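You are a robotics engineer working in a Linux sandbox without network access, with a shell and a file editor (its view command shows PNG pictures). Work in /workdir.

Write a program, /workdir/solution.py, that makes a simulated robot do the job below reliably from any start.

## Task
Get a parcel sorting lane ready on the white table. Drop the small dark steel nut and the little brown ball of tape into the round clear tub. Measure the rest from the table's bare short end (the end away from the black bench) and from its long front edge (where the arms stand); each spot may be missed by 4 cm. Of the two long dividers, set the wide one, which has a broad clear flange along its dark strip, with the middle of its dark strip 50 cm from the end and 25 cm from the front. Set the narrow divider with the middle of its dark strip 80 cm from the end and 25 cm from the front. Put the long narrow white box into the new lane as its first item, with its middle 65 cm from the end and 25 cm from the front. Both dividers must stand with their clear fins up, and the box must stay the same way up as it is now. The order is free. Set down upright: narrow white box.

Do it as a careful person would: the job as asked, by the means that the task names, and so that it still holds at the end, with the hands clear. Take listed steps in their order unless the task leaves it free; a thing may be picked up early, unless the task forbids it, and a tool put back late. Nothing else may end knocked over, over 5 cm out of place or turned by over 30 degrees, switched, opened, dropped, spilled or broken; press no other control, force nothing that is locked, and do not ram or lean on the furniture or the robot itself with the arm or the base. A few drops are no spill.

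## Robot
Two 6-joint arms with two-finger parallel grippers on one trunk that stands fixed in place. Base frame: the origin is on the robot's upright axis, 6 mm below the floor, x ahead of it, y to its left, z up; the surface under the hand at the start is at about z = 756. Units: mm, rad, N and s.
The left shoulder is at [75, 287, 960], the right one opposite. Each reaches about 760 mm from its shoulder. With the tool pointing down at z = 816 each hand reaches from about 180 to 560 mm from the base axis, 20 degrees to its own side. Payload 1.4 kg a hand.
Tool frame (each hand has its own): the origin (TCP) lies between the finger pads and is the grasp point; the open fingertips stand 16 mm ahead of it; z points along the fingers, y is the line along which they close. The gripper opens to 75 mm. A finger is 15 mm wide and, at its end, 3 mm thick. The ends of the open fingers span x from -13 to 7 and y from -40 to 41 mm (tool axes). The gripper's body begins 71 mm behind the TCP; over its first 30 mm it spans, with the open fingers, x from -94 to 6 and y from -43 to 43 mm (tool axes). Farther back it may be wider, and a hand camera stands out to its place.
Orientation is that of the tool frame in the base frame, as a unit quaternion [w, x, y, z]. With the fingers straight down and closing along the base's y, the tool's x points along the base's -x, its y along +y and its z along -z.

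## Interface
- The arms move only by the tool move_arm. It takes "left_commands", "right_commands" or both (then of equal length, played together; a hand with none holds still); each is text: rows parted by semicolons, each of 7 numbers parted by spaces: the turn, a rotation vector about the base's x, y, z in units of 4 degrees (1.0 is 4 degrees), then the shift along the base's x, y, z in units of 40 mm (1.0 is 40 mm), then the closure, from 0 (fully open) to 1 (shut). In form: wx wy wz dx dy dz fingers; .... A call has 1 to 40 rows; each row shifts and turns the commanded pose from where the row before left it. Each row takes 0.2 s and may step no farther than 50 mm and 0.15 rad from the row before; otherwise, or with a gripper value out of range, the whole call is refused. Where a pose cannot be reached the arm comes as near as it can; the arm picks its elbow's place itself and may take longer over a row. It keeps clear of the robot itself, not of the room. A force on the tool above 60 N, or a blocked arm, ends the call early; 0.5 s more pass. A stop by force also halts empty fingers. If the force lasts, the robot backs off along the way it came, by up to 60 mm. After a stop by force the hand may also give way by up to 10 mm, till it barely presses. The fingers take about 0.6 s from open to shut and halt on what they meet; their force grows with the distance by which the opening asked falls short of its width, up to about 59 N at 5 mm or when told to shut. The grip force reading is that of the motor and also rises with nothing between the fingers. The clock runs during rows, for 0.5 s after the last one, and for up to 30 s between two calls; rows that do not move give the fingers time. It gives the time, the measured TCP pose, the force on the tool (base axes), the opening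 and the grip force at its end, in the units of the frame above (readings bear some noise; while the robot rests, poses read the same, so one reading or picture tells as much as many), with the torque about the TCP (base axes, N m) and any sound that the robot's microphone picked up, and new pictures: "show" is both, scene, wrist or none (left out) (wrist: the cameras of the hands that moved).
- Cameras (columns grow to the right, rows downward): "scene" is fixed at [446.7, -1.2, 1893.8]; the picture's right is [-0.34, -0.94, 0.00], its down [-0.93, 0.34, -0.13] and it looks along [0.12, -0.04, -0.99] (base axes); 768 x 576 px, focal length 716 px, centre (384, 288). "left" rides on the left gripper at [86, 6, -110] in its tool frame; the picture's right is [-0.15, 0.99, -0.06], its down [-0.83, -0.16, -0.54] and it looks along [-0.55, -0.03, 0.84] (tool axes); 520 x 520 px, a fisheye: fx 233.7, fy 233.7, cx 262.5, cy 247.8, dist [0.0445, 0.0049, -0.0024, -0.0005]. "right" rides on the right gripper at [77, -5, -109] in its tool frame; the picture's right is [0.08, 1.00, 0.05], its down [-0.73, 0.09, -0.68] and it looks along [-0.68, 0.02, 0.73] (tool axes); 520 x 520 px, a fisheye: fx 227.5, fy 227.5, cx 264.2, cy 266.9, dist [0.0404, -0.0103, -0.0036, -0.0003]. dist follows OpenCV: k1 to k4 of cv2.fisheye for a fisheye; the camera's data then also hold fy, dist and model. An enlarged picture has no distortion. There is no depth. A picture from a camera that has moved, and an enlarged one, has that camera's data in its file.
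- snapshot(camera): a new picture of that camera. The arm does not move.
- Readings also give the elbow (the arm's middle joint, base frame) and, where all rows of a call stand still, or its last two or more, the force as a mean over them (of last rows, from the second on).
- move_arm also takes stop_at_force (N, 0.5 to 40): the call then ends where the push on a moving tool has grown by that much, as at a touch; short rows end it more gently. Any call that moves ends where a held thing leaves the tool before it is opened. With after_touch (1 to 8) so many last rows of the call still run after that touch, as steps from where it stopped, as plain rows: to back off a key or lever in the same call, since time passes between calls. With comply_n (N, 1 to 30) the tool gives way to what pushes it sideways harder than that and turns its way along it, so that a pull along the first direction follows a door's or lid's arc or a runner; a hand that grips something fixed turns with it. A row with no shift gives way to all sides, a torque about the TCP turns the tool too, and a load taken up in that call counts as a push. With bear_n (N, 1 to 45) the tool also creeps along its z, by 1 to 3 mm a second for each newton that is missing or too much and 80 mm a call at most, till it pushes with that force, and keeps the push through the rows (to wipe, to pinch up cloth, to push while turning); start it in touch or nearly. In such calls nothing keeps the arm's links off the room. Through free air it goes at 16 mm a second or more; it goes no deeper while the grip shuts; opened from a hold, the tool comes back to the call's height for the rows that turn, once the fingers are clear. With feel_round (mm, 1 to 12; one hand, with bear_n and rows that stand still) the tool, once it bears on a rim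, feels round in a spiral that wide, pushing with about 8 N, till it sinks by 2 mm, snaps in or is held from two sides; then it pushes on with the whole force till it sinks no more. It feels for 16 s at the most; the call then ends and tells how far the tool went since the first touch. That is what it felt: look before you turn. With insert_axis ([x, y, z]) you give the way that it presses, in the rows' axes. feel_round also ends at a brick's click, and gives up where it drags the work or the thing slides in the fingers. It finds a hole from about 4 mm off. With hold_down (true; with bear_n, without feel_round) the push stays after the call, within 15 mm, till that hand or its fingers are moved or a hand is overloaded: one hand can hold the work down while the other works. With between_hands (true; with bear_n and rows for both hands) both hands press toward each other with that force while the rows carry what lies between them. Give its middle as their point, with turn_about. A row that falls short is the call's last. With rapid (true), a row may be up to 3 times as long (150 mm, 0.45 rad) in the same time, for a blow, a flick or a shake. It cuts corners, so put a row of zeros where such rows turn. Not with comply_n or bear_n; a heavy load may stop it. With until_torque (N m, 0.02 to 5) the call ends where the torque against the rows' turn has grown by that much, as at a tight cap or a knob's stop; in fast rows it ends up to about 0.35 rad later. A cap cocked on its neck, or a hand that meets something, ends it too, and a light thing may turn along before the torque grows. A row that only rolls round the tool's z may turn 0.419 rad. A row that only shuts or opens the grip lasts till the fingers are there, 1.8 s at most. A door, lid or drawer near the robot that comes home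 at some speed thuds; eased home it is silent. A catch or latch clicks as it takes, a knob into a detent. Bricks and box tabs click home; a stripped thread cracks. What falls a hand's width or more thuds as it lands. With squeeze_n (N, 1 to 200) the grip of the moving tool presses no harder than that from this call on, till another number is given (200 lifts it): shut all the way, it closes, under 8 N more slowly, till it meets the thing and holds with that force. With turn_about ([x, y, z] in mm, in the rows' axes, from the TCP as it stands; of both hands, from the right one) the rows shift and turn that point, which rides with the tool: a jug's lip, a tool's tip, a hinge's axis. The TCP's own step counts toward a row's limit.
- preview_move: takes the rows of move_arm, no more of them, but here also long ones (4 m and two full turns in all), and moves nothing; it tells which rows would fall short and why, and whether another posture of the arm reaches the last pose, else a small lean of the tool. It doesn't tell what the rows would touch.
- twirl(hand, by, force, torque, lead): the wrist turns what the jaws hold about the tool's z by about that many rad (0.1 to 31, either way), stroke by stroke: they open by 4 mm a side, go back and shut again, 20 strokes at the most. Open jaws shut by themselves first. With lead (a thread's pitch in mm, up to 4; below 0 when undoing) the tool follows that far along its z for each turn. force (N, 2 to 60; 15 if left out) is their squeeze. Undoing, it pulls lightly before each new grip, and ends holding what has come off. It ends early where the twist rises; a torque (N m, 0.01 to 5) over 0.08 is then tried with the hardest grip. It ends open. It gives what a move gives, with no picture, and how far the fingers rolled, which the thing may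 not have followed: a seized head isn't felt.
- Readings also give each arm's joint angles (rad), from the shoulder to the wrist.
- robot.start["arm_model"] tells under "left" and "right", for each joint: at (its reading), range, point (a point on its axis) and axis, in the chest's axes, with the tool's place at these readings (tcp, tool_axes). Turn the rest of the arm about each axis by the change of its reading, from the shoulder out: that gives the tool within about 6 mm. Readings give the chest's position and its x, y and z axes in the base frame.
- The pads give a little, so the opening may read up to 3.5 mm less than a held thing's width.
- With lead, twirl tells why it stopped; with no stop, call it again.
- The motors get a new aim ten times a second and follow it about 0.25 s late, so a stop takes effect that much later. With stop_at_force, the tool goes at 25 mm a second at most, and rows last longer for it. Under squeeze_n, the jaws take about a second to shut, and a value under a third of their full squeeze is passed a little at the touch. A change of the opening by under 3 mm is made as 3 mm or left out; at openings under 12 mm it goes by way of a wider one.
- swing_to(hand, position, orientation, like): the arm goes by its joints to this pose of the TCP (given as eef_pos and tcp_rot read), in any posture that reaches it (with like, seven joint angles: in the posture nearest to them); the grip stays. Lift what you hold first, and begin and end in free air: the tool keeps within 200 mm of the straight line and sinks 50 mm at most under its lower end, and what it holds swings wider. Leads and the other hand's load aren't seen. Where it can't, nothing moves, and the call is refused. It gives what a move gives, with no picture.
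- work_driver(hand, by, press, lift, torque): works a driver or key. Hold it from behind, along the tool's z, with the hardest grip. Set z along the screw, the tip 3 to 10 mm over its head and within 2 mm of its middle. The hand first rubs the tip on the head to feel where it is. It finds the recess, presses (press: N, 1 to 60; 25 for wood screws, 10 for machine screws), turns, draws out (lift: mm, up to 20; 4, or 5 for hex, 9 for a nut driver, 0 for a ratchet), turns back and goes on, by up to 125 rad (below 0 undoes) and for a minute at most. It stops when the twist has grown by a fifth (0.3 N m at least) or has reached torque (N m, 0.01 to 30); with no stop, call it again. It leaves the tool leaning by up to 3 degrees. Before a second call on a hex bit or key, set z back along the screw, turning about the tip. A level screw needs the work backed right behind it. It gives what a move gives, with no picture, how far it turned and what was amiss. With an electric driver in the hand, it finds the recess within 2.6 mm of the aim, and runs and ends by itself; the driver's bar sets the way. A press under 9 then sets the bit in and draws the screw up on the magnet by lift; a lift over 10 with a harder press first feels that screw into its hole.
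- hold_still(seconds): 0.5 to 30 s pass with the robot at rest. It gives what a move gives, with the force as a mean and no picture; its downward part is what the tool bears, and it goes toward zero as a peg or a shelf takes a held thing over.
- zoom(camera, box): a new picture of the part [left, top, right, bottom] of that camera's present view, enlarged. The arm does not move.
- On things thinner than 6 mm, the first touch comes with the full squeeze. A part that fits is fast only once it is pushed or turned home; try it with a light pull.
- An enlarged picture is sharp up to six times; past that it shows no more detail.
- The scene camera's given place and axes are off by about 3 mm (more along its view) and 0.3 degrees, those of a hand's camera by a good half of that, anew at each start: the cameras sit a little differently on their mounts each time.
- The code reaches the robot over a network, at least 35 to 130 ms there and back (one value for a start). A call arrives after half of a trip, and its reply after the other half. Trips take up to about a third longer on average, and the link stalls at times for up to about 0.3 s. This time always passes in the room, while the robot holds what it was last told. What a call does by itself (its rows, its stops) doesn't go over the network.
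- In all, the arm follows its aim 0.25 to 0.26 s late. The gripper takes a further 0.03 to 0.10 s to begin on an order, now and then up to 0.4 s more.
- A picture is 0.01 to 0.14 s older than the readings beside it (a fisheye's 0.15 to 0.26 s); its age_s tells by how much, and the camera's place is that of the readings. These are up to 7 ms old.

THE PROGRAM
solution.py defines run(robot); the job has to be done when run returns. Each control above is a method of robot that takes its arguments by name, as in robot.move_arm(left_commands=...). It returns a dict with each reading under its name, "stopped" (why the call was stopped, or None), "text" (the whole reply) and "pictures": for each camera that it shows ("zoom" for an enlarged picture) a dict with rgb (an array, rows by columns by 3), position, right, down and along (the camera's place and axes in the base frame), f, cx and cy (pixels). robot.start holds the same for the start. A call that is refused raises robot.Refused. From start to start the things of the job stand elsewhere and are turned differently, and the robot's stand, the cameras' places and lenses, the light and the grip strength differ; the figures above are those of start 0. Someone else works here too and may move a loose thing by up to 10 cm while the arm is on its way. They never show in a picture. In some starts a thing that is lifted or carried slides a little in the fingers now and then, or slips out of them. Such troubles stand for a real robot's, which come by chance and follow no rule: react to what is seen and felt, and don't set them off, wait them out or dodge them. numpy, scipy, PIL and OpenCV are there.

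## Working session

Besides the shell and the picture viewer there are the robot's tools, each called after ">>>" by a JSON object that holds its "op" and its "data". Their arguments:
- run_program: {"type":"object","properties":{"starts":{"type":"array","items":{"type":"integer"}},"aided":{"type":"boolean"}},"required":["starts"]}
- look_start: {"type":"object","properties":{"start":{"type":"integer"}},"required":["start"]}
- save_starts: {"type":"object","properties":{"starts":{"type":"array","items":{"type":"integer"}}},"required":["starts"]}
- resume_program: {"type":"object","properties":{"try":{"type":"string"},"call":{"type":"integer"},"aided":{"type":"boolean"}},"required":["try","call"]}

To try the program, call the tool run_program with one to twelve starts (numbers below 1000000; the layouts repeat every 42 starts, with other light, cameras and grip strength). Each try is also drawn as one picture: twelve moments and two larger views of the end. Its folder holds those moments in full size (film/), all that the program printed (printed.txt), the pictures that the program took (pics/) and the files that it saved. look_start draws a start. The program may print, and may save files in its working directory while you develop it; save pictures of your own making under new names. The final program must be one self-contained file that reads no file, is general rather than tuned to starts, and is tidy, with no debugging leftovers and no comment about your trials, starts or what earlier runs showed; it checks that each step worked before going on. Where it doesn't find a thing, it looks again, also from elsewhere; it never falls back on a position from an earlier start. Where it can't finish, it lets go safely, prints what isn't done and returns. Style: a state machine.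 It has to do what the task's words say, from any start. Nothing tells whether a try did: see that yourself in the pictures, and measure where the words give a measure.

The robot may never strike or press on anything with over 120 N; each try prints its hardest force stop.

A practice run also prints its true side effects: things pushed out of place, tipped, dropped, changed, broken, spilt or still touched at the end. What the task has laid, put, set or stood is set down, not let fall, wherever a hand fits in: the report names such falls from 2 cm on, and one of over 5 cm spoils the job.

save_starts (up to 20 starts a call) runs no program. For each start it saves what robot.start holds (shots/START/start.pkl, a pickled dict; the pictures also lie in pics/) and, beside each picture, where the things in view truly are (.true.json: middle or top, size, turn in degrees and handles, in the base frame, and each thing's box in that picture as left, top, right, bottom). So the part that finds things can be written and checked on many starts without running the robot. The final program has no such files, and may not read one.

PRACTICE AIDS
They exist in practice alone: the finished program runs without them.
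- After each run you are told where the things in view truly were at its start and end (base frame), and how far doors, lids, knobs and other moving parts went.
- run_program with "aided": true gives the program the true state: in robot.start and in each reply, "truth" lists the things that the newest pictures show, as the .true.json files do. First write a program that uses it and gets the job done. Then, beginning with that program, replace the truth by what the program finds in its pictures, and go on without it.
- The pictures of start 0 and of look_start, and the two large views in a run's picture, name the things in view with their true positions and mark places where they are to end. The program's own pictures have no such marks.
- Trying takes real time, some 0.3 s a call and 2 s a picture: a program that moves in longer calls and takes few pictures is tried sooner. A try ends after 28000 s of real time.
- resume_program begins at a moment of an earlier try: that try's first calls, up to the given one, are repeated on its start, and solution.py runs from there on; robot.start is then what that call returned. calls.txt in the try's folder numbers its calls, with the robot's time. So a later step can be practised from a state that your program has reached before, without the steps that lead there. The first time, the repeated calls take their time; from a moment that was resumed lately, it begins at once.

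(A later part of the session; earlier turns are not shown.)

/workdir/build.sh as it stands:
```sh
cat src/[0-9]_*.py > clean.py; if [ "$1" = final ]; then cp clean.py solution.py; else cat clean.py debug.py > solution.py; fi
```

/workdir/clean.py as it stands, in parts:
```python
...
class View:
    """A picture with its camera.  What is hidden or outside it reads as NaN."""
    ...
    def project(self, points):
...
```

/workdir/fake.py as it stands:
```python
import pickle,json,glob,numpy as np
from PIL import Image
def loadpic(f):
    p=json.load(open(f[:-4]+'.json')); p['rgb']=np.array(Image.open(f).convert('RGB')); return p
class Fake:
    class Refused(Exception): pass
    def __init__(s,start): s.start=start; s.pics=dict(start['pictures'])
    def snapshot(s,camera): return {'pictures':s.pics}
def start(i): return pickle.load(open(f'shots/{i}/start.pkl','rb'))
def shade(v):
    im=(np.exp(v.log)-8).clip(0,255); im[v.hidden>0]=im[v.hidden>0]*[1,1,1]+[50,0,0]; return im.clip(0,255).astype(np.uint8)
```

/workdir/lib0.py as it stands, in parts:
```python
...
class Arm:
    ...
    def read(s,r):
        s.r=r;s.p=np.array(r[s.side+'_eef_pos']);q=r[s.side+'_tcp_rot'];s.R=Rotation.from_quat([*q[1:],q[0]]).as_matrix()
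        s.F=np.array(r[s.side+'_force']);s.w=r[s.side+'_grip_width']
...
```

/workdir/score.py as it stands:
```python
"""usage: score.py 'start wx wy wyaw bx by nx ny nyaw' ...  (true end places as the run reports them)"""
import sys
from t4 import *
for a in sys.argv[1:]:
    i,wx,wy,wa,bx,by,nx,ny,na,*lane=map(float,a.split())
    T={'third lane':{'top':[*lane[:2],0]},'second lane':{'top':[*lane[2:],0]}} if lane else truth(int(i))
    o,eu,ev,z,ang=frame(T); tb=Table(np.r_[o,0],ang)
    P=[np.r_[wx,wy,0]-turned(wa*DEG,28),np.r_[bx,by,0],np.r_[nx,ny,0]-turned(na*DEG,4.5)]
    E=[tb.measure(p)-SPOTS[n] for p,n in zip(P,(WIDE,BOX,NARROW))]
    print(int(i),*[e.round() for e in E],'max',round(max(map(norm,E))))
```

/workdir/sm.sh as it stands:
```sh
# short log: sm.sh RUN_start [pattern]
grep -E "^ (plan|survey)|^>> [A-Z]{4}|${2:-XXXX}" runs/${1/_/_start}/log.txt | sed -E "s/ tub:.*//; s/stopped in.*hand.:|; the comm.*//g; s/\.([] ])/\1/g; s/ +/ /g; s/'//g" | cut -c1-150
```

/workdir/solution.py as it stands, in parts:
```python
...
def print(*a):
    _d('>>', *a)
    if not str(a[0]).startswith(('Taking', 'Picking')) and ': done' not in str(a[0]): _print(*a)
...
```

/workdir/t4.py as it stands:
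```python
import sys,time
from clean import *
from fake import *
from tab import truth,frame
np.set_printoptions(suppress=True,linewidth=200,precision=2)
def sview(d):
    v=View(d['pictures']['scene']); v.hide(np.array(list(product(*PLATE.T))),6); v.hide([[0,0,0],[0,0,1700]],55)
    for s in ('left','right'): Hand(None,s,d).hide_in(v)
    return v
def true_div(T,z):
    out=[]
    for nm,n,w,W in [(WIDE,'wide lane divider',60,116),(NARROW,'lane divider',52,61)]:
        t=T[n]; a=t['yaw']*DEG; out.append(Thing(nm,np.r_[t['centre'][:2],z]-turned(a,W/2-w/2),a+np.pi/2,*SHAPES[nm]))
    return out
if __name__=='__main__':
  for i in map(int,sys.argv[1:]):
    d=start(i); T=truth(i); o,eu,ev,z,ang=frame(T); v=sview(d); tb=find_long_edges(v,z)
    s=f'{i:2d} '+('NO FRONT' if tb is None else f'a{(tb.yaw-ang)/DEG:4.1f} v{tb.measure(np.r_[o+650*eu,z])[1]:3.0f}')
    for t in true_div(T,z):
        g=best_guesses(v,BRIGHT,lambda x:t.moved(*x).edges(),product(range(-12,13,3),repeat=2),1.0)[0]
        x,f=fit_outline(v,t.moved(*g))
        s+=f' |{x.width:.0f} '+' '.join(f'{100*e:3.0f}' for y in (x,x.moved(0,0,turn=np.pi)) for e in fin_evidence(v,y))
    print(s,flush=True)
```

>>> {"op": "run_program", "data": {"starts": [246,247,248,249,250,251,301,313,322,323,326,345]}}

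```text
start 246: the program ran to its end; ended at 328 s after 207 calls; force stops 0; side effects: none; picture: runs/026_start246/film.png
truly, at the start (base frame, mm): steel nut middle [432.0, -367.0, 746.0], turned -74.0 degrees; clear tub middle [481.0, -522.0, 783.0], turned -118.0 degrees; tape wad middle [465.0, -226.0, 751.0], turned -143.0 degrees; wide lane divider middle [375.0, 74.0, 766.0], turned -86.0 degrees; third lane top [514.0, -225.0, 742.0], turned -87.0 degrees; narrow white box middle [354.0, 353.0, 787.0], turned 65.0 degrees; second lane edge top [436.0, -89.0, 742.0], turned -87.0 degrees; lane divider middle [370.0, 166.0, 766.0], turned -87.0 degrees; second lane top [538.0, 57.0, 742.0], turned -87.0 degrees
truly, at the end (base frame, mm): steel nut middle [472.0, -516.0, 753.0], turned -78.0 degrees; clear tub middle [481.0, -522.0, 783.0], turned -118.0 degrees; tape wad middle [498.0, -516.0, 756.0], turned 131.0 degrees; wide lane divider middle [464.0, -225.0, 766.0], turned -86.0 degrees; third lane top [514.0, -225.0, 742.0], turned -87.0 degrees; narrow white box middle [456.0, -34.0, 787.0], turned 93.0 degrees; lane divider middle [447.0, 107.0, 766.0], turned -87.0 degrees; second lane top [538.0, 57.0, 742.0], turned -87.0 degrees
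wide [503. 251.]0 narro[808. 253.]-0 white[665. 253.]180 tub[178. 252.]-3 tub:['ball of tape', 'steel nut'] [1, 1, 1, 2, 1] cpu 33

start 247: the program ran to its end; ended at 386 s after 234 calls; force stops 0; side effects: none; picture: runs/026_start247/film.png
truly, at the start (base frame, mm): steel nut middle [533.0, -340.0, 748.0], turned 119.0 degrees; clear tub middle [571.0, -467.0, 781.0], turned 132.0 degrees; tape wad middle [358.0, -104.0, 754.0], turned -154.0 degrees; wide lane divider middle [501.0, 116.0, 768.0], turned -83.0 degrees; third lane top [500.0, -192.0, 745.0], turned -83.0 degrees; narrow white box middle [484.0, 340.0, 791.0], turned -112.0 degrees; second lane edge top [414.0, -62.0, 745.0], turned -83.0 degrees; lane divider middle [490.0, 207.0, 768.0], turned -83.0 degrees; second lane top [507.0, 90.0, 745.0], turned -83.0 degrees
truly, at the end (base frame, mm): steel nut middle [568.0, -566.0, 755.0], turned 87.0 degrees; clear tub middle [563.0, -557.0, 781.0], turned 133.0 degrees; tape wad middle [587.0, -562.0, 759.0], turned -140.0 degrees; wide lane divider middle [445.0, -209.0, 768.0], turned -84.0 degrees; third lane top [500.0, -192.0, 745.0], turned -83.0 degrees; narrow white box middle [429.0, -36.0, 791.0], turned -84.0 degrees; second lane edge top [414.0, -62.0, 745.0], turned -83.0 degrees; lane divider middle [408.0, 111.0, 768.0], turned -83.0 degrees; second lane top [507.0, 90.0, 745.0], turned -83.0 degrees; parcel middle [385.0, 746.0, 790.0], turned -82.0 degrees
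wide [498. 248.]-1 narro[797. 249.]0 white[648. 251.]179 tub[110. 326.]-7 tub:['ball of tape', 'steel nut'] [1, 1, 2, 2, 1] cpu 34

start 248: the program ran to its end; ended at 368 s after 223 calls; force stops 0; side effects: none; picture: runs/026_start248/film.png
truly, at the start (base frame, mm): steel nut middle [508.0, -209.0, 762.0], turned -87.0 degrees; clear tub middle [614.0, -450.0, 798.0], turned -18.0 degrees; tape wad middle [444.0, -292.0, 768.0], turned 38.0 degrees; wide lane divider middle [488.0, 53.0, 782.0], turned 90.0 degrees; third lane top [560.0, -189.0, 759.0], turned -85.0 degrees; narrow white box middle [553.0, 363.0, 800.0], turned 101.0 degrees; second lane edge top [479.0, -55.0, 759.0], turned -85.0 degrees; lane divider middle [493.0, 205.0, 782.0], turned -86.0 degrees; second lane top [577.0, 93.0, 759.0], turned -85.0 degrees
truly, at the end (base frame, mm): steel nut middle [646.0, -455.0, 766.0], turned -133.0 degrees; clear tub middle [614.0, -450.0, 798.0], turned -18.0 degrees; tape wad middle [613.0, -500.0, 773.0], turned 151.0 degrees; wide lane divider middle [506.0, -147.0, 782.0], turned 95.0 degrees; third lane top [560.0, -189.0, 759.0], turned -85.0 degrees; narrow white box middle [496.0, -24.0, 800.0], turned 94.0 degrees; second lane edge top [479.0, -55.0, 759.0], turned -85.0 degrees; lane divider middle [482.0, 121.0, 782.0], turned -86.0 degrees; second lane top [577.0, 93.0, 759.0], turned -85.0 degrees
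PINCH: the hand's camera does not see the steel nut
wide [500. 255.]-180 narro[800. 252.]-1 white[649. 254.]-1 tub[213. 339.]-5 tub:['ball of tape', 'steel nut'] [2, 1, 1, 2, 1] cpu 33

start 249: the program ran to its end; ended at 293 s after 168 calls; force stops 0; side effects: none; picture: runs/026_start249/film.png
truly, at the start (base frame, mm): steel nut middle [571.0, -307.0, 754.0], turned 36.0 degrees; clear tub middle [597.0, -448.0, 790.0], turned -114.0 degrees; tape wad middle [467.0, -227.0, 761.0], turned -52.0 degrees; wide lane divider middle [473.0, 5.0, 774.0], turned -84.0 degrees; third lane top [487.0, -221.0, 750.0], turned -87.0 degrees; narrow white box middle [528.0, 335.0, 796.0], turned -41.0 degrees; second lane edge top [409.0, -85.0, 750.0], turned -87.0 degrees; lane divider middle [560.0, 178.0, 774.0], turned -84.0 degrees; second lane top [511.0, 61.0, 750.0], turned -87.0 degrees
truly, at the end (base frame, mm): steel nut middle [617.0, -430.0, 761.0], turned -25.0 degrees; clear tub middle [597.0, -448.0, 790.0], turned -114.0 degrees; tape wad middle [635.0, -468.0, 761.0], turned -141.0 degrees; wide lane divider middle [442.0, -236.0, 774.0], turned -87.0 degrees; third lane top [487.0, -221.0, 750.0], turned -87.0 degrees; narrow white box middle [437.0, -55.0, 796.0], turned -87.0 degrees; lane divider middle [420.0, 96.0, 774.0], turned -87.0 degrees; second lane top [511.0, 61.0, 750.0], turned -87.0 degrees
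wide [495. 251.]0 narro[804. 248.]-0 white[651. 259.]-0 tub[245. 394.]-3 tub:['ball of tape', 'steel nut'] [1, 1, 1, 1, 1] cpu 27

start 250: the program ran to its end; ended at 447 s after 262 calls; force stops 0; side effects: none; picture: runs/026_start250/film.png
truly, at the start (base frame, mm): steel nut middle [352.0, -211.0, 757.0], turned -5.0 degrees; clear tub middle [598.0, -275.0, 790.0], turned 158.0 degrees; tape wad middle [393.0, -15.0, 763.0], turned -32.0 degrees; wide lane divider middle [441.0, 106.0, 777.0], turned -97.0 degrees; third lane top [506.0, -202.0, 754.0], turned -93.0 degrees; narrow white box middle [566.0, 383.0, 795.0], turned -85.0 degrees; second lane edge top [443.0, -59.0, 754.0], turned -93.0 degrees; lane divider middle [451.0, 244.0, 777.0], turned -93.0 degrees; second lane top [561.0, 75.0, 754.0], turned -93.0 degrees
truly, at the end (base frame, mm): steel nut middle [598.0, -271.0, 764.0], turned 66.0 degrees; clear tub middle [598.0, -275.0, 790.0], turned 158.0 degrees; tape wad middle [573.0, -274.0, 767.0], turned -110.0 degrees; wide lane divider middle [458.0, -132.0, 777.0], turned 86.0 degrees; third lane top [506.0, -202.0, 754.0], turned -93.0 degrees; narrow white box middle [463.0, -28.0, 795.0], turned -93.0 degrees; lane divider middle [475.0, 122.0, 777.0], turned -93.0 degrees; second lane top [561.0, 75.0, 754.0], turned -93.0 degrees
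wide [518. 253.]179 narro[803. 256.]-0 white[649. 252.]-0 tub[411. 400.]3 tub:['ball of tape', 'steel nut'] [1, 1, 3, 2, 1] cpu 36

start 251: the program ran to its end; ended at 399 s after 248 calls; force stops 0; side effects: none; picture: runs/026_start251/film.png
truly, at the start (base frame, mm): steel nut middle [531.0, -168.0, 758.0], turned -126.0 degrees; clear tub middle [532.0, -450.0, 790.0], turned -46.0 degrees; tape wad middle [404.0, -105.0, 764.0], turned 166.0 degrees; wide lane divider middle [384.0, 70.0, 778.0], turned -88.0 degrees; third lane top [537.0, -232.0, 755.0], turned -89.0 degrees; narrow white box middle [480.0, 320.0, 794.0], turned 19.0 degrees; second lane edge top [464.0, -94.0, 755.0], turned -89.0 degrees; lane divider middle [381.0, 162.0, 778.0], turned -89.0 degrees; second lane top [570.0, 49.0, 755.0], turned -89.0 degrees
truly, at the end (base frame, mm): steel nut middle [531.0, -457.0, 762.0], turned -136.0 degrees; clear tub middle [532.0, -450.0, 790.0], turned -46.0 degrees; tape wad middle [567.0, -416.0, 764.0], turned -153.0 degrees; wide lane divider middle [482.0, -252.0, 778.0], turned -89.0 degrees; third lane top [537.0, -232.0, 755.0], turned -89.0 degrees; narrow white box middle [475.0, -71.0, 794.0], turned 91.0 degrees; lane divider middle [472.0, 72.0, 778.0], turned -89.0 degrees; second lane top [570.0, 49.0, 755.0], turned -89.0 degrees
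wide [493. 251.]-0 narro[797. 248.]-0 white[650. 254.]179 tub[267. 297.]-2 tub:['ball of tape', 'steel nut'] [1, 1, 1, 3, 1] cpu 36

start 301: the program ran to its end; ended at 420 s after 264 calls; force stops 0; side effects: none; picture: runs/026_start301/film.png
truly, at the start (base frame, mm): steel nut middle [656.0, -136.0, 746.0], turned -28.0 degrees; clear tub middle [691.0, -356.0, 783.0], turned 171.0 degrees; tape wad middle [513.0, -137.0, 753.0], turned 148.0 degrees; wide lane divider middle [543.0, 66.0, 767.0], turned -71.0 degrees; third lane top [561.0, -167.0, 743.0], turned -86.0 degrees; narrow white box middle [662.0, 391.0, 786.0], turned 16.0 degrees; second lane edge top [481.0, -32.0, 743.0], turned -86.0 degrees; lane divider middle [587.0, 234.0, 767.0], turned -86.0 degrees; second lane top [580.0, 115.0, 743.0], turned -86.0 degrees
truly, at the end (base frame, mm): steel nut middle [709.0, -341.0, 754.0], turned -56.0 degrees; clear tub middle [691.0, -356.0, 783.0], turned 171.0 degrees; tape wad middle [686.0, -336.0, 760.0], turned -77.0 degrees; wide lane divider middle [507.0, -168.0, 767.0], turned -86.0 degrees; third lane top [561.0, -167.0, 743.0], turned -86.0 degrees; narrow white box middle [506.0, 3.0, 786.0], turned 94.0 degrees; second lane edge top [481.0, -32.0, 743.0], turned -86.0 degrees; lane divider middle [485.0, 150.0, 767.0], turned -86.0 degrees; second lane top [580.0, 115.0, 743.0], turned -86.0 degrees
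PINCH: the hand's camera does not see the steel nut
wide [507. 248.]0 narro[800. 252.]-0 tub[277. 417.]-4 white[650. 253.]180 tub:['ball of tape', 'steel nut'] [2, 1, 1, 3, 1] cpu 38

start 313: the program ran to its end; ended at 436 s after 271 calls; force stops 0; side effects: none; picture: runs/026_start313/film.png
truly, at the start (base frame, mm): steel nut middle [593.0, -262.0, 756.0], turned -75.0 degrees; clear tub middle [712.0, -288.0, 787.0], turned -84.0 degrees; tape wad middle [532.0, -156.0, 762.0], turned -158.0 degrees; wide lane divider middle [582.0, 167.0, 776.0], turned -83.0 degrees; third lane top [522.0, -148.0, 752.0], turned -84.0 degrees; narrow white box middle [578.0, 428.0, 792.0], turned 5.0 degrees; second lane edge top [437.0, -16.0, 752.0], turned -84.0 degrees; lane divider middle [572.0, 258.0, 776.0], turned -84.0 degrees; second lane top [531.0, 135.0, 752.0], turned -84.0 degrees
truly, at the end (base frame, mm): steel nut middle [734.0, -299.0, 759.0], turned 166.0 degrees; clear tub middle [712.0, -288.0, 787.0], turned -84.0 degrees; tape wad middle [702.0, -267.0, 766.0], turned -84.0 degrees; wide lane divider middle [469.0, -148.0, 776.0], turned -84.0 degrees; third lane top [522.0, -148.0, 752.0], turned -84.0 degrees; narrow white box middle [461.0, 26.0, 792.0], turned 95.0 degrees; second lane edge top [437.0, -16.0, 752.0], turned -84.0 degrees; lane divider middle [435.0, 170.0, 776.0], turned -83.0 degrees; second lane top [531.0, 135.0, 752.0], turned -84.0 degrees
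GRASP: the right hand does not get over the wide divider
GRASP: the right hand does not get over the wide divider
wide [510. 250.]0 narro[805. 251.]0 white[656. 263.]179 tub[319. 477.]-6 tub:['ball of tape', 'steel nut'] [1, 1, 4, 1, 1] cpu 33

start 322: the program ran to its end; ended at 351 s after 203 calls; force stops 0; side effects: none; picture: runs/026_start322/film.png
truly, at the start (base frame, mm): steel nut middle [468.0, -181.0, 747.0], turned 150.0 degrees; clear tub middle [492.0, -422.0, 781.0], turned 61.0 degrees; tape wad middle [511.0, -177.0, 754.0], turned -169.0 degrees; wide lane divider middle [509.0, 32.0, 767.0], turned -104.0 degrees; third lane top [480.0, -237.0, 744.0], turned -96.0 degrees; narrow white box middle [662.0, 293.0, 784.0], turned 164.0 degrees; second lane edge top [425.0, -90.0, 744.0], turned -96.0 degrees; lane divider middle [586.0, 152.0, 767.0], turned -96.0 degrees; second lane top [549.0, 37.0, 744.0], turned -96.0 degrees
truly, at the end (base frame, mm): steel nut middle [494.0, -422.0, 751.0], turned 105.0 degrees; clear tub middle [492.0, -422.0, 781.0], turned 61.0 degrees; tape wad middle [490.0, -421.0, 765.0], turned 163.0 degrees; wide lane divider middle [430.0, -231.0, 767.0], turned -96.0 degrees; third lane top [480.0, -237.0, 744.0], turned -96.0 degrees; narrow white box middle [457.0, -51.0, 784.0], turned 83.0 degrees; second lane edge top [425.0, -90.0, 744.0], turned -96.0 degrees; lane divider middle [462.0, 94.0, 767.0], turned -96.0 degrees; second lane top [549.0, 37.0, 744.0], turned -96.0 degrees
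wide [502. 252.]0 narro[803. 250.]-0 white[655. 261.]-1 tub[293. 334.]6 tub:['ball of tape', 'steel nut'] [1, 1, 1, 2, 1] cpu 31

start 323: the program ran to its end; ended at 381 s after 218 calls; force stops 0; side effects: none; picture: runs/026_start323/film.png
truly, at the start (base frame, mm): steel nut middle [617.0, -224.0, 757.0], turned 87.0 degrees; clear tub middle [663.0, -486.0, 793.0], turned -96.0 degrees; tape wad middle [494.0, -395.0, 762.0], turned -138.0 degrees; wide lane divider middle [573.0, -88.0, 776.0], turned 73.0 degrees; third lane top [503.0, -308.0, 753.0], turned -96.0 degrees; narrow white box middle [714.0, 249.0, 796.0], turned -65.0 degrees; second lane edge top [448.0, -162.0, 753.0], turned -96.0 degrees; lane divider middle [642.0, 78.0, 776.0], turned -96.0 degrees; second lane top [571.0, -34.0, 753.0], turned -96.0 degrees
truly, at the end (base frame, mm): steel nut middle [651.0, -483.0, 763.0], turned 70.0 degrees; clear tub middle [663.0, -486.0, 793.0], turned -96.0 degrees; tape wad middle [698.0, -510.0, 763.0], turned 16.0 degrees; wide lane divider middle [463.0, -258.0, 776.0], turned 84.0 degrees; third lane top [503.0, -308.0, 753.0], turned -96.0 degrees; narrow white box middle [465.0, -139.0, 796.0], turned -96.0 degrees; lane divider middle [480.0, 1.0, 776.0], turned -96.0 degrees; second lane top [571.0, -34.0, 753.0], turned -96.0 degrees
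wide [501. 261.]-180 narro[794. 252.]-0 white[649. 251.]-0 tub[320. 488.]6 tub:['ball of tape', 'steel nut'] [1, 1, 1, 2, 1] cpu 33

start 326: the program ran to its end; ended at 403 s after 238 calls; force stops 0; side effects: none; picture: runs/026_start326/film.png
truly, at the start (base frame, mm): steel nut middle [534.0, -140.0, 744.0], turned -151.0 degrees; clear tub middle [474.0, -266.0, 777.0], turned -89.0 degrees; tape wad middle [304.0, -218.0, 751.0], turned 26.0 degrees; wide lane divider middle [373.0, 84.0, 765.0], turned -84.0 degrees; third lane top [545.0, -208.0, 741.0], turned -85.0 degrees; narrow white box middle [546.0, 291.0, 785.0], turned 84.0 degrees; second lane edge top [462.0, -75.0, 741.0], turned -85.0 degrees; lane divider middle [364.0, 175.0, 765.0], turned -85.0 degrees; second lane top [559.0, 75.0, 741.0], turned -85.0 degrees
truly, at the end (base frame, mm): steel nut middle [476.0, -272.0, 748.0], turned 126.0 degrees; clear tub middle [474.0, -270.0, 777.0], turned -89.0 degrees; tape wad middle [495.0, -271.0, 756.0], turned -33.0 degrees; wide lane divider middle [482.0, -144.0, 765.0], turned 95.0 degrees; third lane top [545.0, -208.0, 741.0], turned -85.0 degrees; narrow white box middle [484.0, -38.0, 785.0], turned 96.0 degrees; second lane edge top [462.0, -75.0, 741.0], turned -85.0 degrees; lane divider middle [464.0, 111.0, 765.0], turned -85.0 degrees; second lane top [559.0, 75.0, 741.0], turned -85.0 degrees
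Looking for the table's bare end
wide [518. 246.]180 narro[803. 251.]0 white[650. 257.]-179 tub[420. 227.]-5 tub:['ball of tape', 'steel nut'] [1, 1, 2, 2, 1] cpu 35

start 345: the program ran to its end; ended at 302 s after 173 calls; force stops 0; side effects: none; picture: runs/026_start345/film.png
truly, at the start (base frame, mm): steel nut middle [468.0, 211.0, 747.0], turned -139.0 degrees; clear tub middle [528.0, 3.0, 784.0], turned 105.0 degrees; tape wad middle [375.0, 203.0, 754.0], turned -95.0 degrees; wide lane divider middle [253.0, 373.0, 767.0], turned -50.0 degrees; third lane top [538.0, 211.0, 744.0], turned -51.0 degrees; narrow white box middle [51.0, 575.0, 787.0], turned 143.0 degrees; second lane edge top [395.0, 274.0, 744.0], turned -51.0 degrees; lane divider middle [195.0, 444.0, 767.0], turned -51.0 degrees; second lane top [392.0, 452.0, 744.0], turned -51.0 degrees
truly, at the end (base frame, mm): steel nut middle [527.0, -9.0, 752.0], turned -50.0 degrees; clear tub middle [528.0, 3.0, 784.0], turned 105.0 degrees; tape wad middle [537.0, 4.0, 759.0], turned -153.0 degrees; wide lane divider middle [492.0, 179.0, 767.0], turned -51.0 degrees; third lane top [538.0, 211.0, 744.0], turned -51.0 degrees; narrow white box middle [379.0, 329.0, 787.0], turned 129.0 degrees; second lane edge top [395.0, 274.0, 744.0], turned -51.0 degrees; lane divider middle [291.0, 431.0, 767.0], turned -51.0 degrees; second lane top [392.0, 452.0, 744.0], turned -51.0 degrees
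wide [506. 247.]-0 narro[803. 251.]-0 white[666. 255.]-1 tub[320. 164.]-40 tub:['ball of tape', 'steel nut'] [1, 1, 1, 1, 1] cpu 28
```

```bash
cd /workdir && python score.py '246 464 -225 -86 456 -34 447 107 -87 514 -225 538 57' '247 445 -209 -84 429 -36 408 111 -83 500 -192 507 90' '250 458 -132 86 463 -28 475 122 -93 506 -202 561 75' '251 482 -252 -89 475 -71 472 72 -89 537 -232 570 49' '313 469 -148 -84 461 26 435 170 -83 522 -148 531 135' '326 482 -144 95 484 -38 464 111 -85 545 -208 559 75' '345 492 179 -51 379 329 291 431 -51 538 211 392 452' | awk '{printf "%s:%s ", $1,$NF}'; echo; bash sm.sh 026_250 | cut -c1-75 | sed -n 4,9p; bash sm.sh 026_247 "again|close tub" | cut -c1-130 | head -7; sh build.sh final; awk 'length>100' solution.py | wc -l; python -m pyflakes solution.py 2>&1 | head; grep -n -i -E "debug|open\(|pickle|truth|trial|earlier|start [0-9]" solution.py; wc -l solution.py; tail -4 solution.py
```

```text
246:24 247:7 250:19 251:12 313:14 326:23 345:22 
 plan wide divider left turn 0 back 0 lean 0 roll 0 n 10 to [681.1 207.7] l
 survey 184.3 wide [684 208]-46 narro[924 224]-0 white[1066 331]9 tub[411 4
 plan wide divider right turn 3 back 0 lean 0 roll 0 n 24 to [518 250] lift
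 survey 242.3 wide [522 266]180 narro[924 225]-0 white[1066 331]9 tub[411 4
 plan wide divider right turn 3 back 0 lean 0 roll 0 n 3 to [518 250] lift 
 survey 285.0 wide [518 253]179 narro[924 225]-0 white[1066 331]9 tub[411 4
 survey 50.5 wide [816 343]1 narro[883 343]-0 white[1018 351]152 tub[198 345]-7 ball [588 175]-7 steel[329 322]-7
 close tub None [9/49, 10/49, 10/49] [v8]
 close tub (([ 1 , -6.4, -2.9]), (0.0), (159.5)) [35/52, 33/52, 34/52] [v9]
 survey 103.6 wide [816 343]1 narro[883 343]-0 white[1018 351]152 tub[110 326]-7 ball [588 175]-7
 close tub (([ 0.7, -5.9, -4.3]), (0.0), (159.4)) [40/54, 39/54, 39/54] [v12]
 survey 144.9 wide [816 343]1 narro[884 343]-0 white[1018 351]152 tub[110 326]-7
 plan wide divider right turn 0 back 40 lean 28 roll 0 n 22 to [500 250] lift 22.0 22.0
0
python3.13: No module named pyflakes
1793 solution.py


def run(robot):
    Job(robot).run()
```

```bash
cd /workdir && python - <<'E'
import ast,re
s=open('solution.py').read(); t=ast.parse(s)
names=set()
for n in ast.walk(t):
    if isinstance(n,(ast.FunctionDef,ast.ClassDef)): names.add(n.name)
    elif isinstance(n,ast.Name) and isinstance(n.ctx,ast.Store): names.add(n.id)
    elif isinstance(n,ast.alias): names.add(n.asname or n.name)
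print('used once:',[n for n in names if len(re.findall(r'\b'+n+r'\b',s))<2])
E
md5sum solution.py
```

```text
used once: ['set_down', 'pinch', 'finish', 'choose', 'survey', 'search', 'recover', 'locate', 'calibrate']
7abaadb715447132a6c0049e9f4bdf4c  solution.py
```

>>> {"op": "run_program", "data": {"starts": [5001,5004,5007,5010,5013,5016,5019,5022,5025,5028,5031,5034]}}

```text
start 5001: the program ran to its end; ended at 370 s after 223 calls; force stops 0; side effects: none; picture: runs/027_start5001/film.png
truly, at the start (base frame, mm): clear tub middle [631.0, -422.0, 792.0], turned -108.0 degrees; tape wad middle [410.0, -159.0, 765.0], turned -86.0 degrees; wide lane divider middle [486.0, 85.0, 779.0], turned -98.0 degrees; third lane top [570.0, -161.0, 756.0], turned -86.0 degrees; narrow white box middle [641.0, 343.0, 797.0], turned 92.0 degrees; second lane edge top [491.0, -26.0, 756.0], turned -86.0 degrees; lane divider middle [527.0, 235.0, 779.0], turned -86.0 degrees; second lane top [591.0, 122.0, 756.0], turned -86.0 degrees
truly, at the end (base frame, mm): steel nut middle [633.0, -432.0, 762.0], turned -132.0 degrees; clear tub middle [631.0, -422.0, 792.0], turned -108.0 degrees; tape wad middle [647.0, -447.0, 769.0], turned 93.0 degrees; wide lane divider middle [516.0, -160.0, 779.0], turned -86.0 degrees; third lane top [570.0, -161.0, 756.0], turned -86.0 degrees; narrow white box middle [513.0, -2.0, 797.0], turned 94.0 degrees; lane divider middle [495.0, 150.0, 779.0], turned -86.0 degrees; second lane top [591.0, 122.0, 756.0], turned -86.0 degrees
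Taking the steel nut with the right hand.
Taking the ball of tape with the right hand.
Taking the wide divider with the right hand.
Taking the narrow divider with the left hand.
Taking the white box with the left hand.
Taking the narrow divider with the left hand.
steel nut: done
ball of tape: done
wide divider: done, 11 mm from its spot
white box: done, 10 mm from its spot
narrow divider: done, 1 mm from its spot

start 5004: the program ran to its end; ended at 321 s after 181 calls; force stops 0; side effects: none; picture: runs/027_start5004/film.png
truly, at the start (base frame, mm): steel nut middle [612.0, -242.0, 760.0], turned -93.0 degrees; clear tub middle [549.0, -431.0, 794.0], turned -171.0 degrees; tape wad middle [373.0, -122.0, 766.0], turned -4.0 degrees; wide lane divider middle [562.0, 27.0, 780.0], turned 107.0 degrees; third lane top [527.0, -189.0, 757.0], turned -87.0 degrees; narrow white box middle [650.0, 329.0, 800.0], turned 90.0 degrees; second lane edge top [451.0, -53.0, 757.0], turned -87.0 degrees; lane divider middle [521.0, 209.0, 780.0], turned -88.0 degrees; second lane top [554.0, 92.0, 757.0], turned -87.0 degrees
truly, at the end (base frame, mm): steel nut middle [542.0, -443.0, 767.0], turned -150.0 degrees; clear tub middle [549.0, -431.0, 794.0], turned -171.0 degrees; tape wad middle [564.0, -427.0, 770.0], turned -54.0 degrees; wide lane divider middle [476.0, -143.0, 780.0], turned 93.0 degrees; third lane top [527.0, -189.0, 757.0], turned -87.0 degrees; narrow white box middle [463.0, -24.0, 800.0], turned 92.0 degrees; second lane edge top [451.0, -53.0, 757.0], turned -87.0 degrees; lane divider middle [452.0, 126.0, 780.0], turned -87.0 degrees; second lane top [554.0, 92.0, 757.0], turned -87.0 degrees
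Taking the steel nut with the right hand.
Taking the ball of tape with the right hand.
Taking the wide divider with the right hand.
Taking the white box with the left hand.
Taking the narrow divider with the left hand.
steel nut: done
ball of tape: done
wide divider: done, 4 mm from its spot
white box: done, 5 mm from its spot
narrow divider: done, 2 mm from its spot

start 5007: the program ran to its end; ended at 322 s after 181 calls; force stops 0; side effects: none; picture: runs/027_start5007/film.png
truly, at the start (base frame, mm): steel nut middle [468.0, 211.0, 747.0], turned -139.0 degrees; clear tub middle [528.0, 3.0, 784.0], turned 105.0 degrees; tape wad middle [372.0, 200.0, 754.0], turned -94.0 degrees; wide lane divider middle [253.0, 373.0, 767.0], turned -50.0 degrees; third lane top [538.0, 211.0, 744.0], turned -51.0 degrees; narrow white box middle [51.0, 575.0, 787.0], turned 143.0 degrees; second lane edge top [395.0, 274.0, 744.0], turned -51.0 degrees; lane divider middle [195.0, 444.0, 767.0], turned -51.0 degrees; second lane top [392.0, 452.0, 744.0], turned -51.0 degrees
truly, at the end (base frame, mm): steel nut middle [557.0, -18.0, 752.0], turned -157.0 degrees; clear tub middle [528.0, 3.0, 784.0], turned 105.0 degrees; tape wad middle [542.0, 0.0, 759.0], turned -93.0 degrees; wide lane divider middle [490.0, 181.0, 767.0], turned -50.0 degrees; third lane top [538.0, 211.0, 744.0], turned -51.0 degrees; narrow white box middle [378.0, 328.0, 787.0], turned 129.0 degrees; second lane edge top [395.0, 274.0, 744.0], turned -51.0 degrees; lane divider middle [284.0, 429.0, 767.0], turned -51.0 degrees; second lane top [392.0, 452.0, 744.0], turned -51.0 degrees
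Looking for the table's bare end
Taking the steel nut with the left hand.
Taking the ball of tape with the left hand.
Taking the wide divider with the left hand.
Taking the white box with the left hand.
Taking the narrow divider with the left hand.
steel nut: done
ball of tape: done
wide divider: done, 6 mm from its spot
white box: done, 15 mm from its spot
narrow divider: done, 7 mm from its spot

start 5010: the program ran to its end; ended at 311 s after 189 calls; force stops 0; side effects: none; picture: runs/027_start5010/film.png
truly, at the start (base frame, mm): steel nut middle [571.0, -166.0, 757.0], turned 74.0 degrees; clear tub middle [571.0, -377.0, 793.0], turned 101.0 degrees; tape wad middle [392.0, -138.0, 763.0], turned 107.0 degrees; wide lane divider middle [576.0, -21.0, 777.0], turned -86.0 degrees; third lane top [471.0, -226.0, 754.0], turned -96.0 degrees; narrow white box middle [641.0, 318.0, 796.0], turned 59.0 degrees; second lane edge top [416.0, -80.0, 754.0], turned -96.0 degrees; lane divider middle [556.0, 165.0, 777.0], turned -96.0 degrees; second lane top [540.0, 48.0, 754.0], turned -96.0 degrees
truly, at the end (base frame, mm): clear tub middle [571.0, -377.0, 793.0], turned 101.0 degrees; tape wad middle [576.0, -393.0, 768.0], turned 98.0 degrees; wide lane divider middle [414.0, -219.0, 777.0], turned -96.0 degrees; third lane top [471.0, -226.0, 754.0], turned -96.0 degrees; narrow white box middle [436.0, -61.0, 796.0], turned 84.0 degrees; second lane edge top [416.0, -80.0, 754.0], turned -96.0 degrees; lane divider middle [448.0, 91.0, 777.0], turned -96.0 degrees; second lane top [540.0, 48.0, 754.0], turned -96.0 degrees
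Taking the steel nut with the right hand.
Taking the ball of tape with the right hand.
Taking the wide divider with the right hand.
Taking the white box with the left hand.
Taking the narrow divider with the left hand.
steel nut: done
ball of tape: done
wide divider: done, 11 mm from its spot
white box: done, 5 mm from its spot
narrow divider: done, 2 mm from its spot

start 5013: the program ran to its end; ended at 345 s after 196 calls; force stops 0; side effects: none; picture: runs/027_start5013/film.png
truly, at the start (base frame, mm): steel nut middle [238.0, -255.0, 745.0], turned 31.0 degrees; clear tub middle [399.0, -453.0, 777.0], turned 180.0 degrees; tape wad middle [234.0, -88.0, 751.0], turned -115.0 degrees; wide lane divider middle [402.0, 49.0, 765.0], turned -96.0 degrees; third lane top [475.0, -268.0, 742.0], turned -97.0 degrees; narrow white box middle [462.0, 286.0, 784.0], turned -146.0 degrees; second lane edge top [422.0, -120.0, 742.0], turned -97.0 degrees; lane divider middle [413.0, 141.0, 765.0], turned -97.0 degrees; second lane top [548.0, 6.0, 742.0], turned -97.0 degrees
truly, at the end (base frame, mm): steel nut middle [395.0, -451.0, 749.0], turned -149.0 degrees; clear tub middle [399.0, -453.0, 777.0], turned 180.0 degrees; tape wad middle [417.0, -482.0, 754.0], turned -20.0 degrees; wide lane divider middle [421.0, -266.0, 765.0], turned -97.0 degrees; third lane top [475.0, -268.0, 742.0], turned -97.0 degrees; narrow white box middle [443.0, -98.0, 784.0], turned -97.0 degrees; lane divider middle [461.0, 58.0, 765.0], turned -97.0 degrees; second lane top [548.0, 6.0, 742.0], turned -97.0 degrees
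Taking the steel nut with the right hand.
Taking the ball of tape with the right hand.
Taking the wide divider with the right hand.
Taking the narrow divider with the left hand.
Taking the white box with the left hand.
Taking the narrow divider with the left hand.
steel nut: done
ball of tape: done
wide divider: done, 2 mm from its spot
white box: done, 5 mm from its spot
narrow divider: done, 2 mm from its spot

start 5016: the program ran to its end; ended at 337 s after 209 calls; force stops 0; side effects: none; picture: runs/027_start5016/film.png
truly, at the start (base frame, mm): steel nut middle [594.0, -161.0, 754.0], turned -151.0 degrees; clear tub middle [633.0, -397.0, 788.0], turned -63.0 degrees; tape wad middle [356.0, -197.0, 760.0], turned -124.0 degrees; wide lane divider middle [432.0, 51.0, 774.0], turned -108.0 degrees; third lane top [535.0, -167.0, 751.0], turned -86.0 degrees; narrow white box middle [462.0, 403.0, 791.0], turned 59.0 degrees; second lane edge top [456.0, -32.0, 751.0], turned -86.0 degrees; lane divider middle [427.0, 254.0, 774.0], turned -86.0 degrees; second lane top [556.0, 115.0, 751.0], turned -86.0 degrees
truly, at the end (base frame, mm): steel nut middle [639.0, -398.0, 758.0], turned 170.0 degrees; clear tub middle [633.0, -397.0, 788.0], turned -63.0 degrees; tape wad middle [664.0, -414.0, 760.0], turned -171.0 degrees; wide lane divider middle [472.0, -175.0, 774.0], turned -86.0 degrees; third lane top [535.0, -167.0, 751.0], turned -86.0 degrees; narrow white box middle [471.0, 14.0, 791.0], turned 94.0 degrees; second lane edge top [456.0, -32.0, 751.0], turned -86.0 degrees; lane divider middle [464.0, 154.0, 774.0], turned -86.0 degrees; second lane top [556.0, 115.0, 751.0], turned -86.0 degrees
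Taking the steel nut with the right hand.
Taking the ball of tape with the right hand.
Taking the wide divider with the right hand.
Taking the narrow divider with the left hand.
Taking the white box with the left hand.
Taking the narrow divider with the left hand.
steel nut: done
ball of tape: done
wide divider: done, 12 mm from its spot
white box: done, 8 mm from its spot
narrow divider: done, 2 mm from its spot

start 5019: the program ran to its end; ended at 347 s after 198 calls; force stops 0; side effects: none; picture: runs/027_start5019/film.png
truly, at the start (base frame, mm): steel nut middle [520.0, -195.0, 744.0], turned 165.0 degrees; clear tub middle [553.0, -423.0, 779.0], turned 166.0 degrees; tape wad middle [450.0, -276.0, 750.0], turned 123.0 degrees; wide lane divider middle [562.0, 79.0, 764.0], turned -92.0 degrees; third lane top [461.0, -223.0, 741.0], turned -92.0 degrees; narrow white box middle [596.0, 303.0, 786.0], turned 116.0 degrees; second lane edge top [396.0, -80.0, 741.0], turned -92.0 degrees; lane divider middle [566.0, 171.0, 764.0], turned -93.0 degrees; second lane top [512.0, 55.0, 741.0], turned -92.0 degrees
truly, at the end (base frame, mm): steel nut middle [558.0, -423.0, 748.0], turned 138.0 degrees; clear tub middle [553.0, -423.0, 779.0], turned 166.0 degrees; tape wad middle [580.0, -448.0, 753.0], turned -8.0 degrees; wide lane divider middle [408.0, -222.0, 764.0], turned -92.0 degrees; third lane top [461.0, -223.0, 741.0], turned -92.0 degrees; narrow white box middle [428.0, -43.0, 786.0], turned 87.0 degrees; second lane edge top [396.0, -80.0, 741.0], turned -92.0 degrees; lane divider middle [424.0, 107.0, 764.0], turned -93.0 degrees; second lane top [512.0, 55.0, 741.0], turned -92.0 degrees
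Taking the steel nut with the right hand.
Taking the ball of tape with the right hand.
Taking the wide divider with the left hand.
Taking the wide divider with the right hand.
Taking the white box with the left hand.
Taking the narrow divider with the left hand.
steel nut: done
ball of tape: done
wide divider: done, 2 mm from its spot
white box: done, 11 mm from its spot
narrow divider: done, 5 mm from its spot

start 5022: the program ran to its end; ended at 329 s after 204 calls; force stops 0; side effects: none; picture: runs/027_start5022/film.png
truly, at the start (base frame, mm): steel nut middle [552.0, -270.0, 749.0], turned -57.0 degrees; clear tub middle [590.0, -402.0, 782.0], turned -141.0 degrees; tape wad middle [451.0, -52.0, 756.0], turned 51.0 degrees; wide lane divider middle [579.0, 124.0, 769.0], turned -90.0 degrees; third lane top [483.0, -181.0, 745.0], turned -90.0 degrees; narrow white box middle [572.0, 361.0, 788.0], turned 138.0 degrees; second lane edge top [414.0, -41.0, 745.0], turned -90.0 degrees; lane divider middle [580.0, 216.0, 769.0], turned -91.0 degrees; second lane top [525.0, 99.0, 745.0], turned -90.0 degrees
truly, at the end (base frame, mm): steel nut middle [598.0, -393.0, 756.0], turned -142.0 degrees; clear tub middle [590.0, -402.0, 782.0], turned -141.0 degrees; tape wad middle [585.0, -417.0, 757.0], turned -21.0 degrees; wide lane divider middle [431.0, -182.0, 769.0], turned -91.0 degrees; third lane top [483.0, -181.0, 745.0], turned -90.0 degrees; narrow white box middle [435.0, -14.0, 788.0], turned 89.0 degrees; second lane edge top [414.0, -41.0, 745.0], turned -90.0 degrees; lane divider middle [442.0, 132.0, 769.0], turned -90.0 degrees; second lane top [525.0, 99.0, 745.0], turned -90.0 degrees
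Taking the steel nut with the right hand.
Taking the ball of tape with the right hand.
Taking the wide divider with the left hand.
Taking the wide divider with the right hand.
Taking the white box with the left hand.
Taking the narrow divider with the left hand.
steel nut: done
ball of tape: done
wide divider: done, 4 mm from its spot
white box: done, 4 mm from its spot
narrow divider: done, 7 mm from its spot

start 5025: the program ran to its end; ended at 387 s after 228 calls; force stops 0; side effects: none; picture: runs/027_start5025/film.png
truly, at the start (base frame, mm): steel nut middle [595.0, -88.0, 761.0], turned -52.0 degrees; clear tub middle [600.0, -308.0, 794.0], turned -85.0 degrees; tape wad middle [639.0, -32.0, 767.0], turned 92.0 degrees; wide lane divider middle [625.0, 108.0, 781.0], turned -88.0 degrees; third lane top [534.0, -169.0, 758.0], turned -84.0 degrees; narrow white box middle [525.0, 417.0, 801.0], turned 155.0 degrees; second lane edge top [449.0, -37.0, 758.0], turned -84.0 degrees; lane divider middle [546.0, 233.0, 781.0], turned -84.0 degrees; second lane top [542.0, 114.0, 758.0], turned -84.0 degrees
truly, at the end (base frame, mm): steel nut middle [619.0, -311.0, 765.0], turned -127.0 degrees; clear tub middle [600.0, -308.0, 794.0], turned -85.0 degrees; tape wad middle [590.0, -347.0, 772.0], turned 121.0 degrees; wide lane divider middle [482.0, -187.0, 781.0], turned -83.0 degrees; third lane top [534.0, -169.0, 758.0], turned -84.0 degrees; narrow white box middle [458.0, -14.0, 801.0], turned 97.0 degrees; lane divider middle [446.0, 134.0, 781.0], turned -83.0 degrees; second lane top [542.0, 114.0, 758.0], turned -84.0 degrees
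Looking for the table's bare end
Taking the steel nut with the right hand.
Taking the ball of tape with the right hand.
Taking the wide divider with the left hand.
Taking the wide divider with the right hand.
Taking the white box with the left hand.
Taking the narrow divider with the left hand.
steel nut: done
ball of tape: done
wide divider: done, 0 mm from its spot
white box: done, 5 mm from its spot
narrow divider: done, 2 mm from its spot

start 5028: the program ran to its end; ended at 331 s after 192 calls; force stops 0; side effects: none; picture: runs/027_start5028/film.png
truly, at the start (base frame, mm): steel nut middle [659.0, -153.0, 750.0], turned 156.0 degrees; clear tub middle [602.0, -449.0, 784.0], turned 123.0 degrees; tape wad middle [537.0, -65.0, 756.0], turned 54.0 degrees; wide lane divider middle [618.0, 64.0, 771.0], turned -87.0 degrees; third lane top [523.0, -246.0, 747.0], turned -88.0 degrees; narrow white box middle [533.0, 349.0, 787.0], turned 30.0 degrees; second lane edge top [448.0, -108.0, 747.0], turned -88.0 degrees; lane divider middle [614.0, 156.0, 771.0], turned -88.0 degrees; second lane top [553.0, 36.0, 747.0], turned -88.0 degrees
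truly, at the end (base frame, mm): steel nut middle [581.0, -425.0, 754.0], turned 128.0 degrees; clear tub middle [602.0, -449.0, 784.0], turned 123.0 degrees; tape wad middle [643.0, -429.0, 757.0], turned -102.0 degrees; wide lane divider middle [477.0, -257.0, 771.0], turned -88.0 degrees; third lane top [523.0, -246.0, 747.0], turned -88.0 degrees; narrow white box middle [464.0, -69.0, 787.0], turned 92.0 degrees; second lane edge top [448.0, -108.0, 747.0], turned -88.0 degrees; lane divider middle [460.0, 75.0, 771.0], turned -88.0 degrees; second lane top [553.0, 36.0, 747.0], turned -88.0 degrees
Taking the steel nut with the right hand.
Taking the ball of tape with the right hand.
Taking the wide divider with the right hand.
Taking the white box with the left hand.
Taking the narrow divider with the left hand.
steel nut: done
ball of tape: done
wide divider: done, 9 mm from its spot
white box: done, 8 mm from its spot
narrow divider: done, 6 mm from its spot

start 5031: the program ran to its end; ended at 385 s after 241 calls; force stops 0; side effects: none; picture: runs/027_start5031/film.png
truly, at the start (base frame, mm): steel nut middle [466.0, -108.0, 748.0], turned -26.0 degrees; clear tub middle [534.0, -284.0, 781.0], turned 10.0 degrees; tape wad middle [318.0, -5.0, 754.0], turned 121.0 degrees; wide lane divider middle [422.0, 137.0, 768.0], turned -86.0 degrees; third lane top [546.0, -126.0, 744.0], turned -85.0 degrees; narrow white box middle [352.0, 371.0, 786.0], turned -73.0 degrees; second lane edge top [464.0, 7.0, 744.0], turned -85.0 degrees; lane divider middle [378.0, 259.0, 768.0], turned -85.0 degrees; second lane top [561.0, 157.0, 744.0], turned -85.0 degrees
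truly, at the end (base frame, mm): steel nut middle [531.0, -282.0, 752.0], turned -71.0 degrees; clear tub middle [534.0, -284.0, 781.0], turned 10.0 degrees; tape wad middle [577.0, -279.0, 755.0], turned 153.0 degrees; wide lane divider middle [501.0, -135.0, 768.0], turned -85.0 degrees; third lane top [546.0, -126.0, 744.0], turned -85.0 degrees; narrow white box middle [482.0, 44.0, 786.0], turned -85.0 degrees; lane divider middle [471.0, 196.0, 768.0], turned -85.0 degrees; second lane top [561.0, 157.0, 744.0], turned -85.0 degrees
Taking the steel nut with the right hand.
Taking the ball of tape with the right hand.
Taking the wide divider with the right hand.
Taking the narrow divider with the left hand.
Taking the white box with the left hand.
Taking the white box with the left hand.
Taking the narrow divider with the left hand.
steel nut: done
ball of tape: done
wide divider: done, 7 mm from its spot
white box: done, 3 mm from its spot
narrow divider: done, 8 mm from its spot

start 5034: the program ran to its end; ended at 344 s after 207 calls; force stops 0; side effects: none; picture: runs/027_start5034/film.png
truly, at the start (base frame, mm): steel nut middle [432.0, -367.0, 746.0], turned -74.0 degrees; clear tub middle [481.0, -522.0, 783.0], turned -118.0 degrees; tape wad middle [469.0, -224.0, 752.0], turned -144.0 degrees; wide lane divider middle [375.0, 74.0, 766.0], turned -86.0 degrees; third lane top [514.0, -225.0, 742.0], turned -87.0 degrees; narrow white box middle [354.0, 353.0, 787.0], turned 65.0 degrees; second lane edge top [436.0, -89.0, 742.0], turned -87.0 degrees; lane divider middle [370.0, 166.0, 766.0], turned -87.0 degrees; second lane top [538.0, 57.0, 742.0], turned -87.0 degrees
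truly, at the end (base frame, mm): clear tub middle [481.0, -522.0, 783.0], turned -118.0 degrees; tape wad middle [480.0, -526.0, 762.0], turned -160.0 degrees; wide lane divider middle [458.0, -235.0, 766.0], turned -86.0 degrees; third lane top [514.0, -225.0, 742.0], turned -87.0 degrees; narrow white box middle [455.0, -47.0, 787.0], turned 93.0 degrees; lane divider middle [446.0, 93.0, 766.0], turned -87.0 degrees; second lane top [538.0, 57.0, 742.0], turned -87.0 degrees
Taking the steel nut with the right hand.
Taking the ball of tape with the right hand.
Taking the wide divider with the right hand.
Taking the narrow divider with the left hand.
Taking the white box with the left hand.
Taking the narrow divider with the left hand.
steel nut: done
ball of tape: done
wide divider: done, 3 mm from its spot
white box: done, 10 mm from its spot
narrow divider: done, 6 mm from its spot
```

```bash
cd /workdir && python score.py '5001 516 -160 -86 513 -2 495 150 -86 570 -161 591 122' '5004 476 -143 93 463 -24 452 126 -87 527 -189 554 92' '5007 490 181 -50 378 328 284 429 -51 538 211 392 452' '5010 414 -219 -96 436 -61 448 91 -96 471 -226 540 48' '5013 421 -266 -97 443 -98 461 58 -97 475 -268 548 6' '5016 472 -175 -86 471 14 464 154 -86 535 -167 556 115' '5019 408 -222 -92 428 -43 424 107 -93 461 -223 512 55' '5022 431 -182 -91 435 -14 442 132 -90 483 -181 525 99' '5025 482 -187 -83 458 -14 446 134 -83 534 -169 542 114' '5028 477 -257 -88 464 -69 460 75 -88 523 -246 553 36' '5031 501 -135 -85 482 44 471 196 -85 546 -126 561 157' '5034 458 -235 -86 455 -47 446 93 -87 514 -225 538 57' | awk '{printf "%s:%s ", $1,$NF}'; echo; python - <<'E'
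import glob,cv2,numpy as np
from clean import *
from fake import loadpic
rows=[]
for s,c in ((5010,(571,-377,775)),(5034,(481,-522,765))):
    fs=sorted(glob.glob(f'runs/027_start{s}/pics/*_scene.png'))
    row=[]
    for f in (fs[3],fs[5],fs[7],fs[-1]):
        p=loadpic(f); px=View(p).project(np.array(c,float))
        row.append(cv2.resize(cv2.getRectSubPix(p['rgb'],(120,120),tuple(px)),(240,240),interpolation=cv2.INTER_CUBIC))
    rows.append(np.hstack(row))
cv2.imwrite('view/a.png',np.vstack(rows)[...,::-1])
E
```

```text
5001:13 5004:11 5007:22 5010:12 5013:7 5016:15 5019:13 5022:7 5025:11 5028:9 5031:13 5034:11 
```

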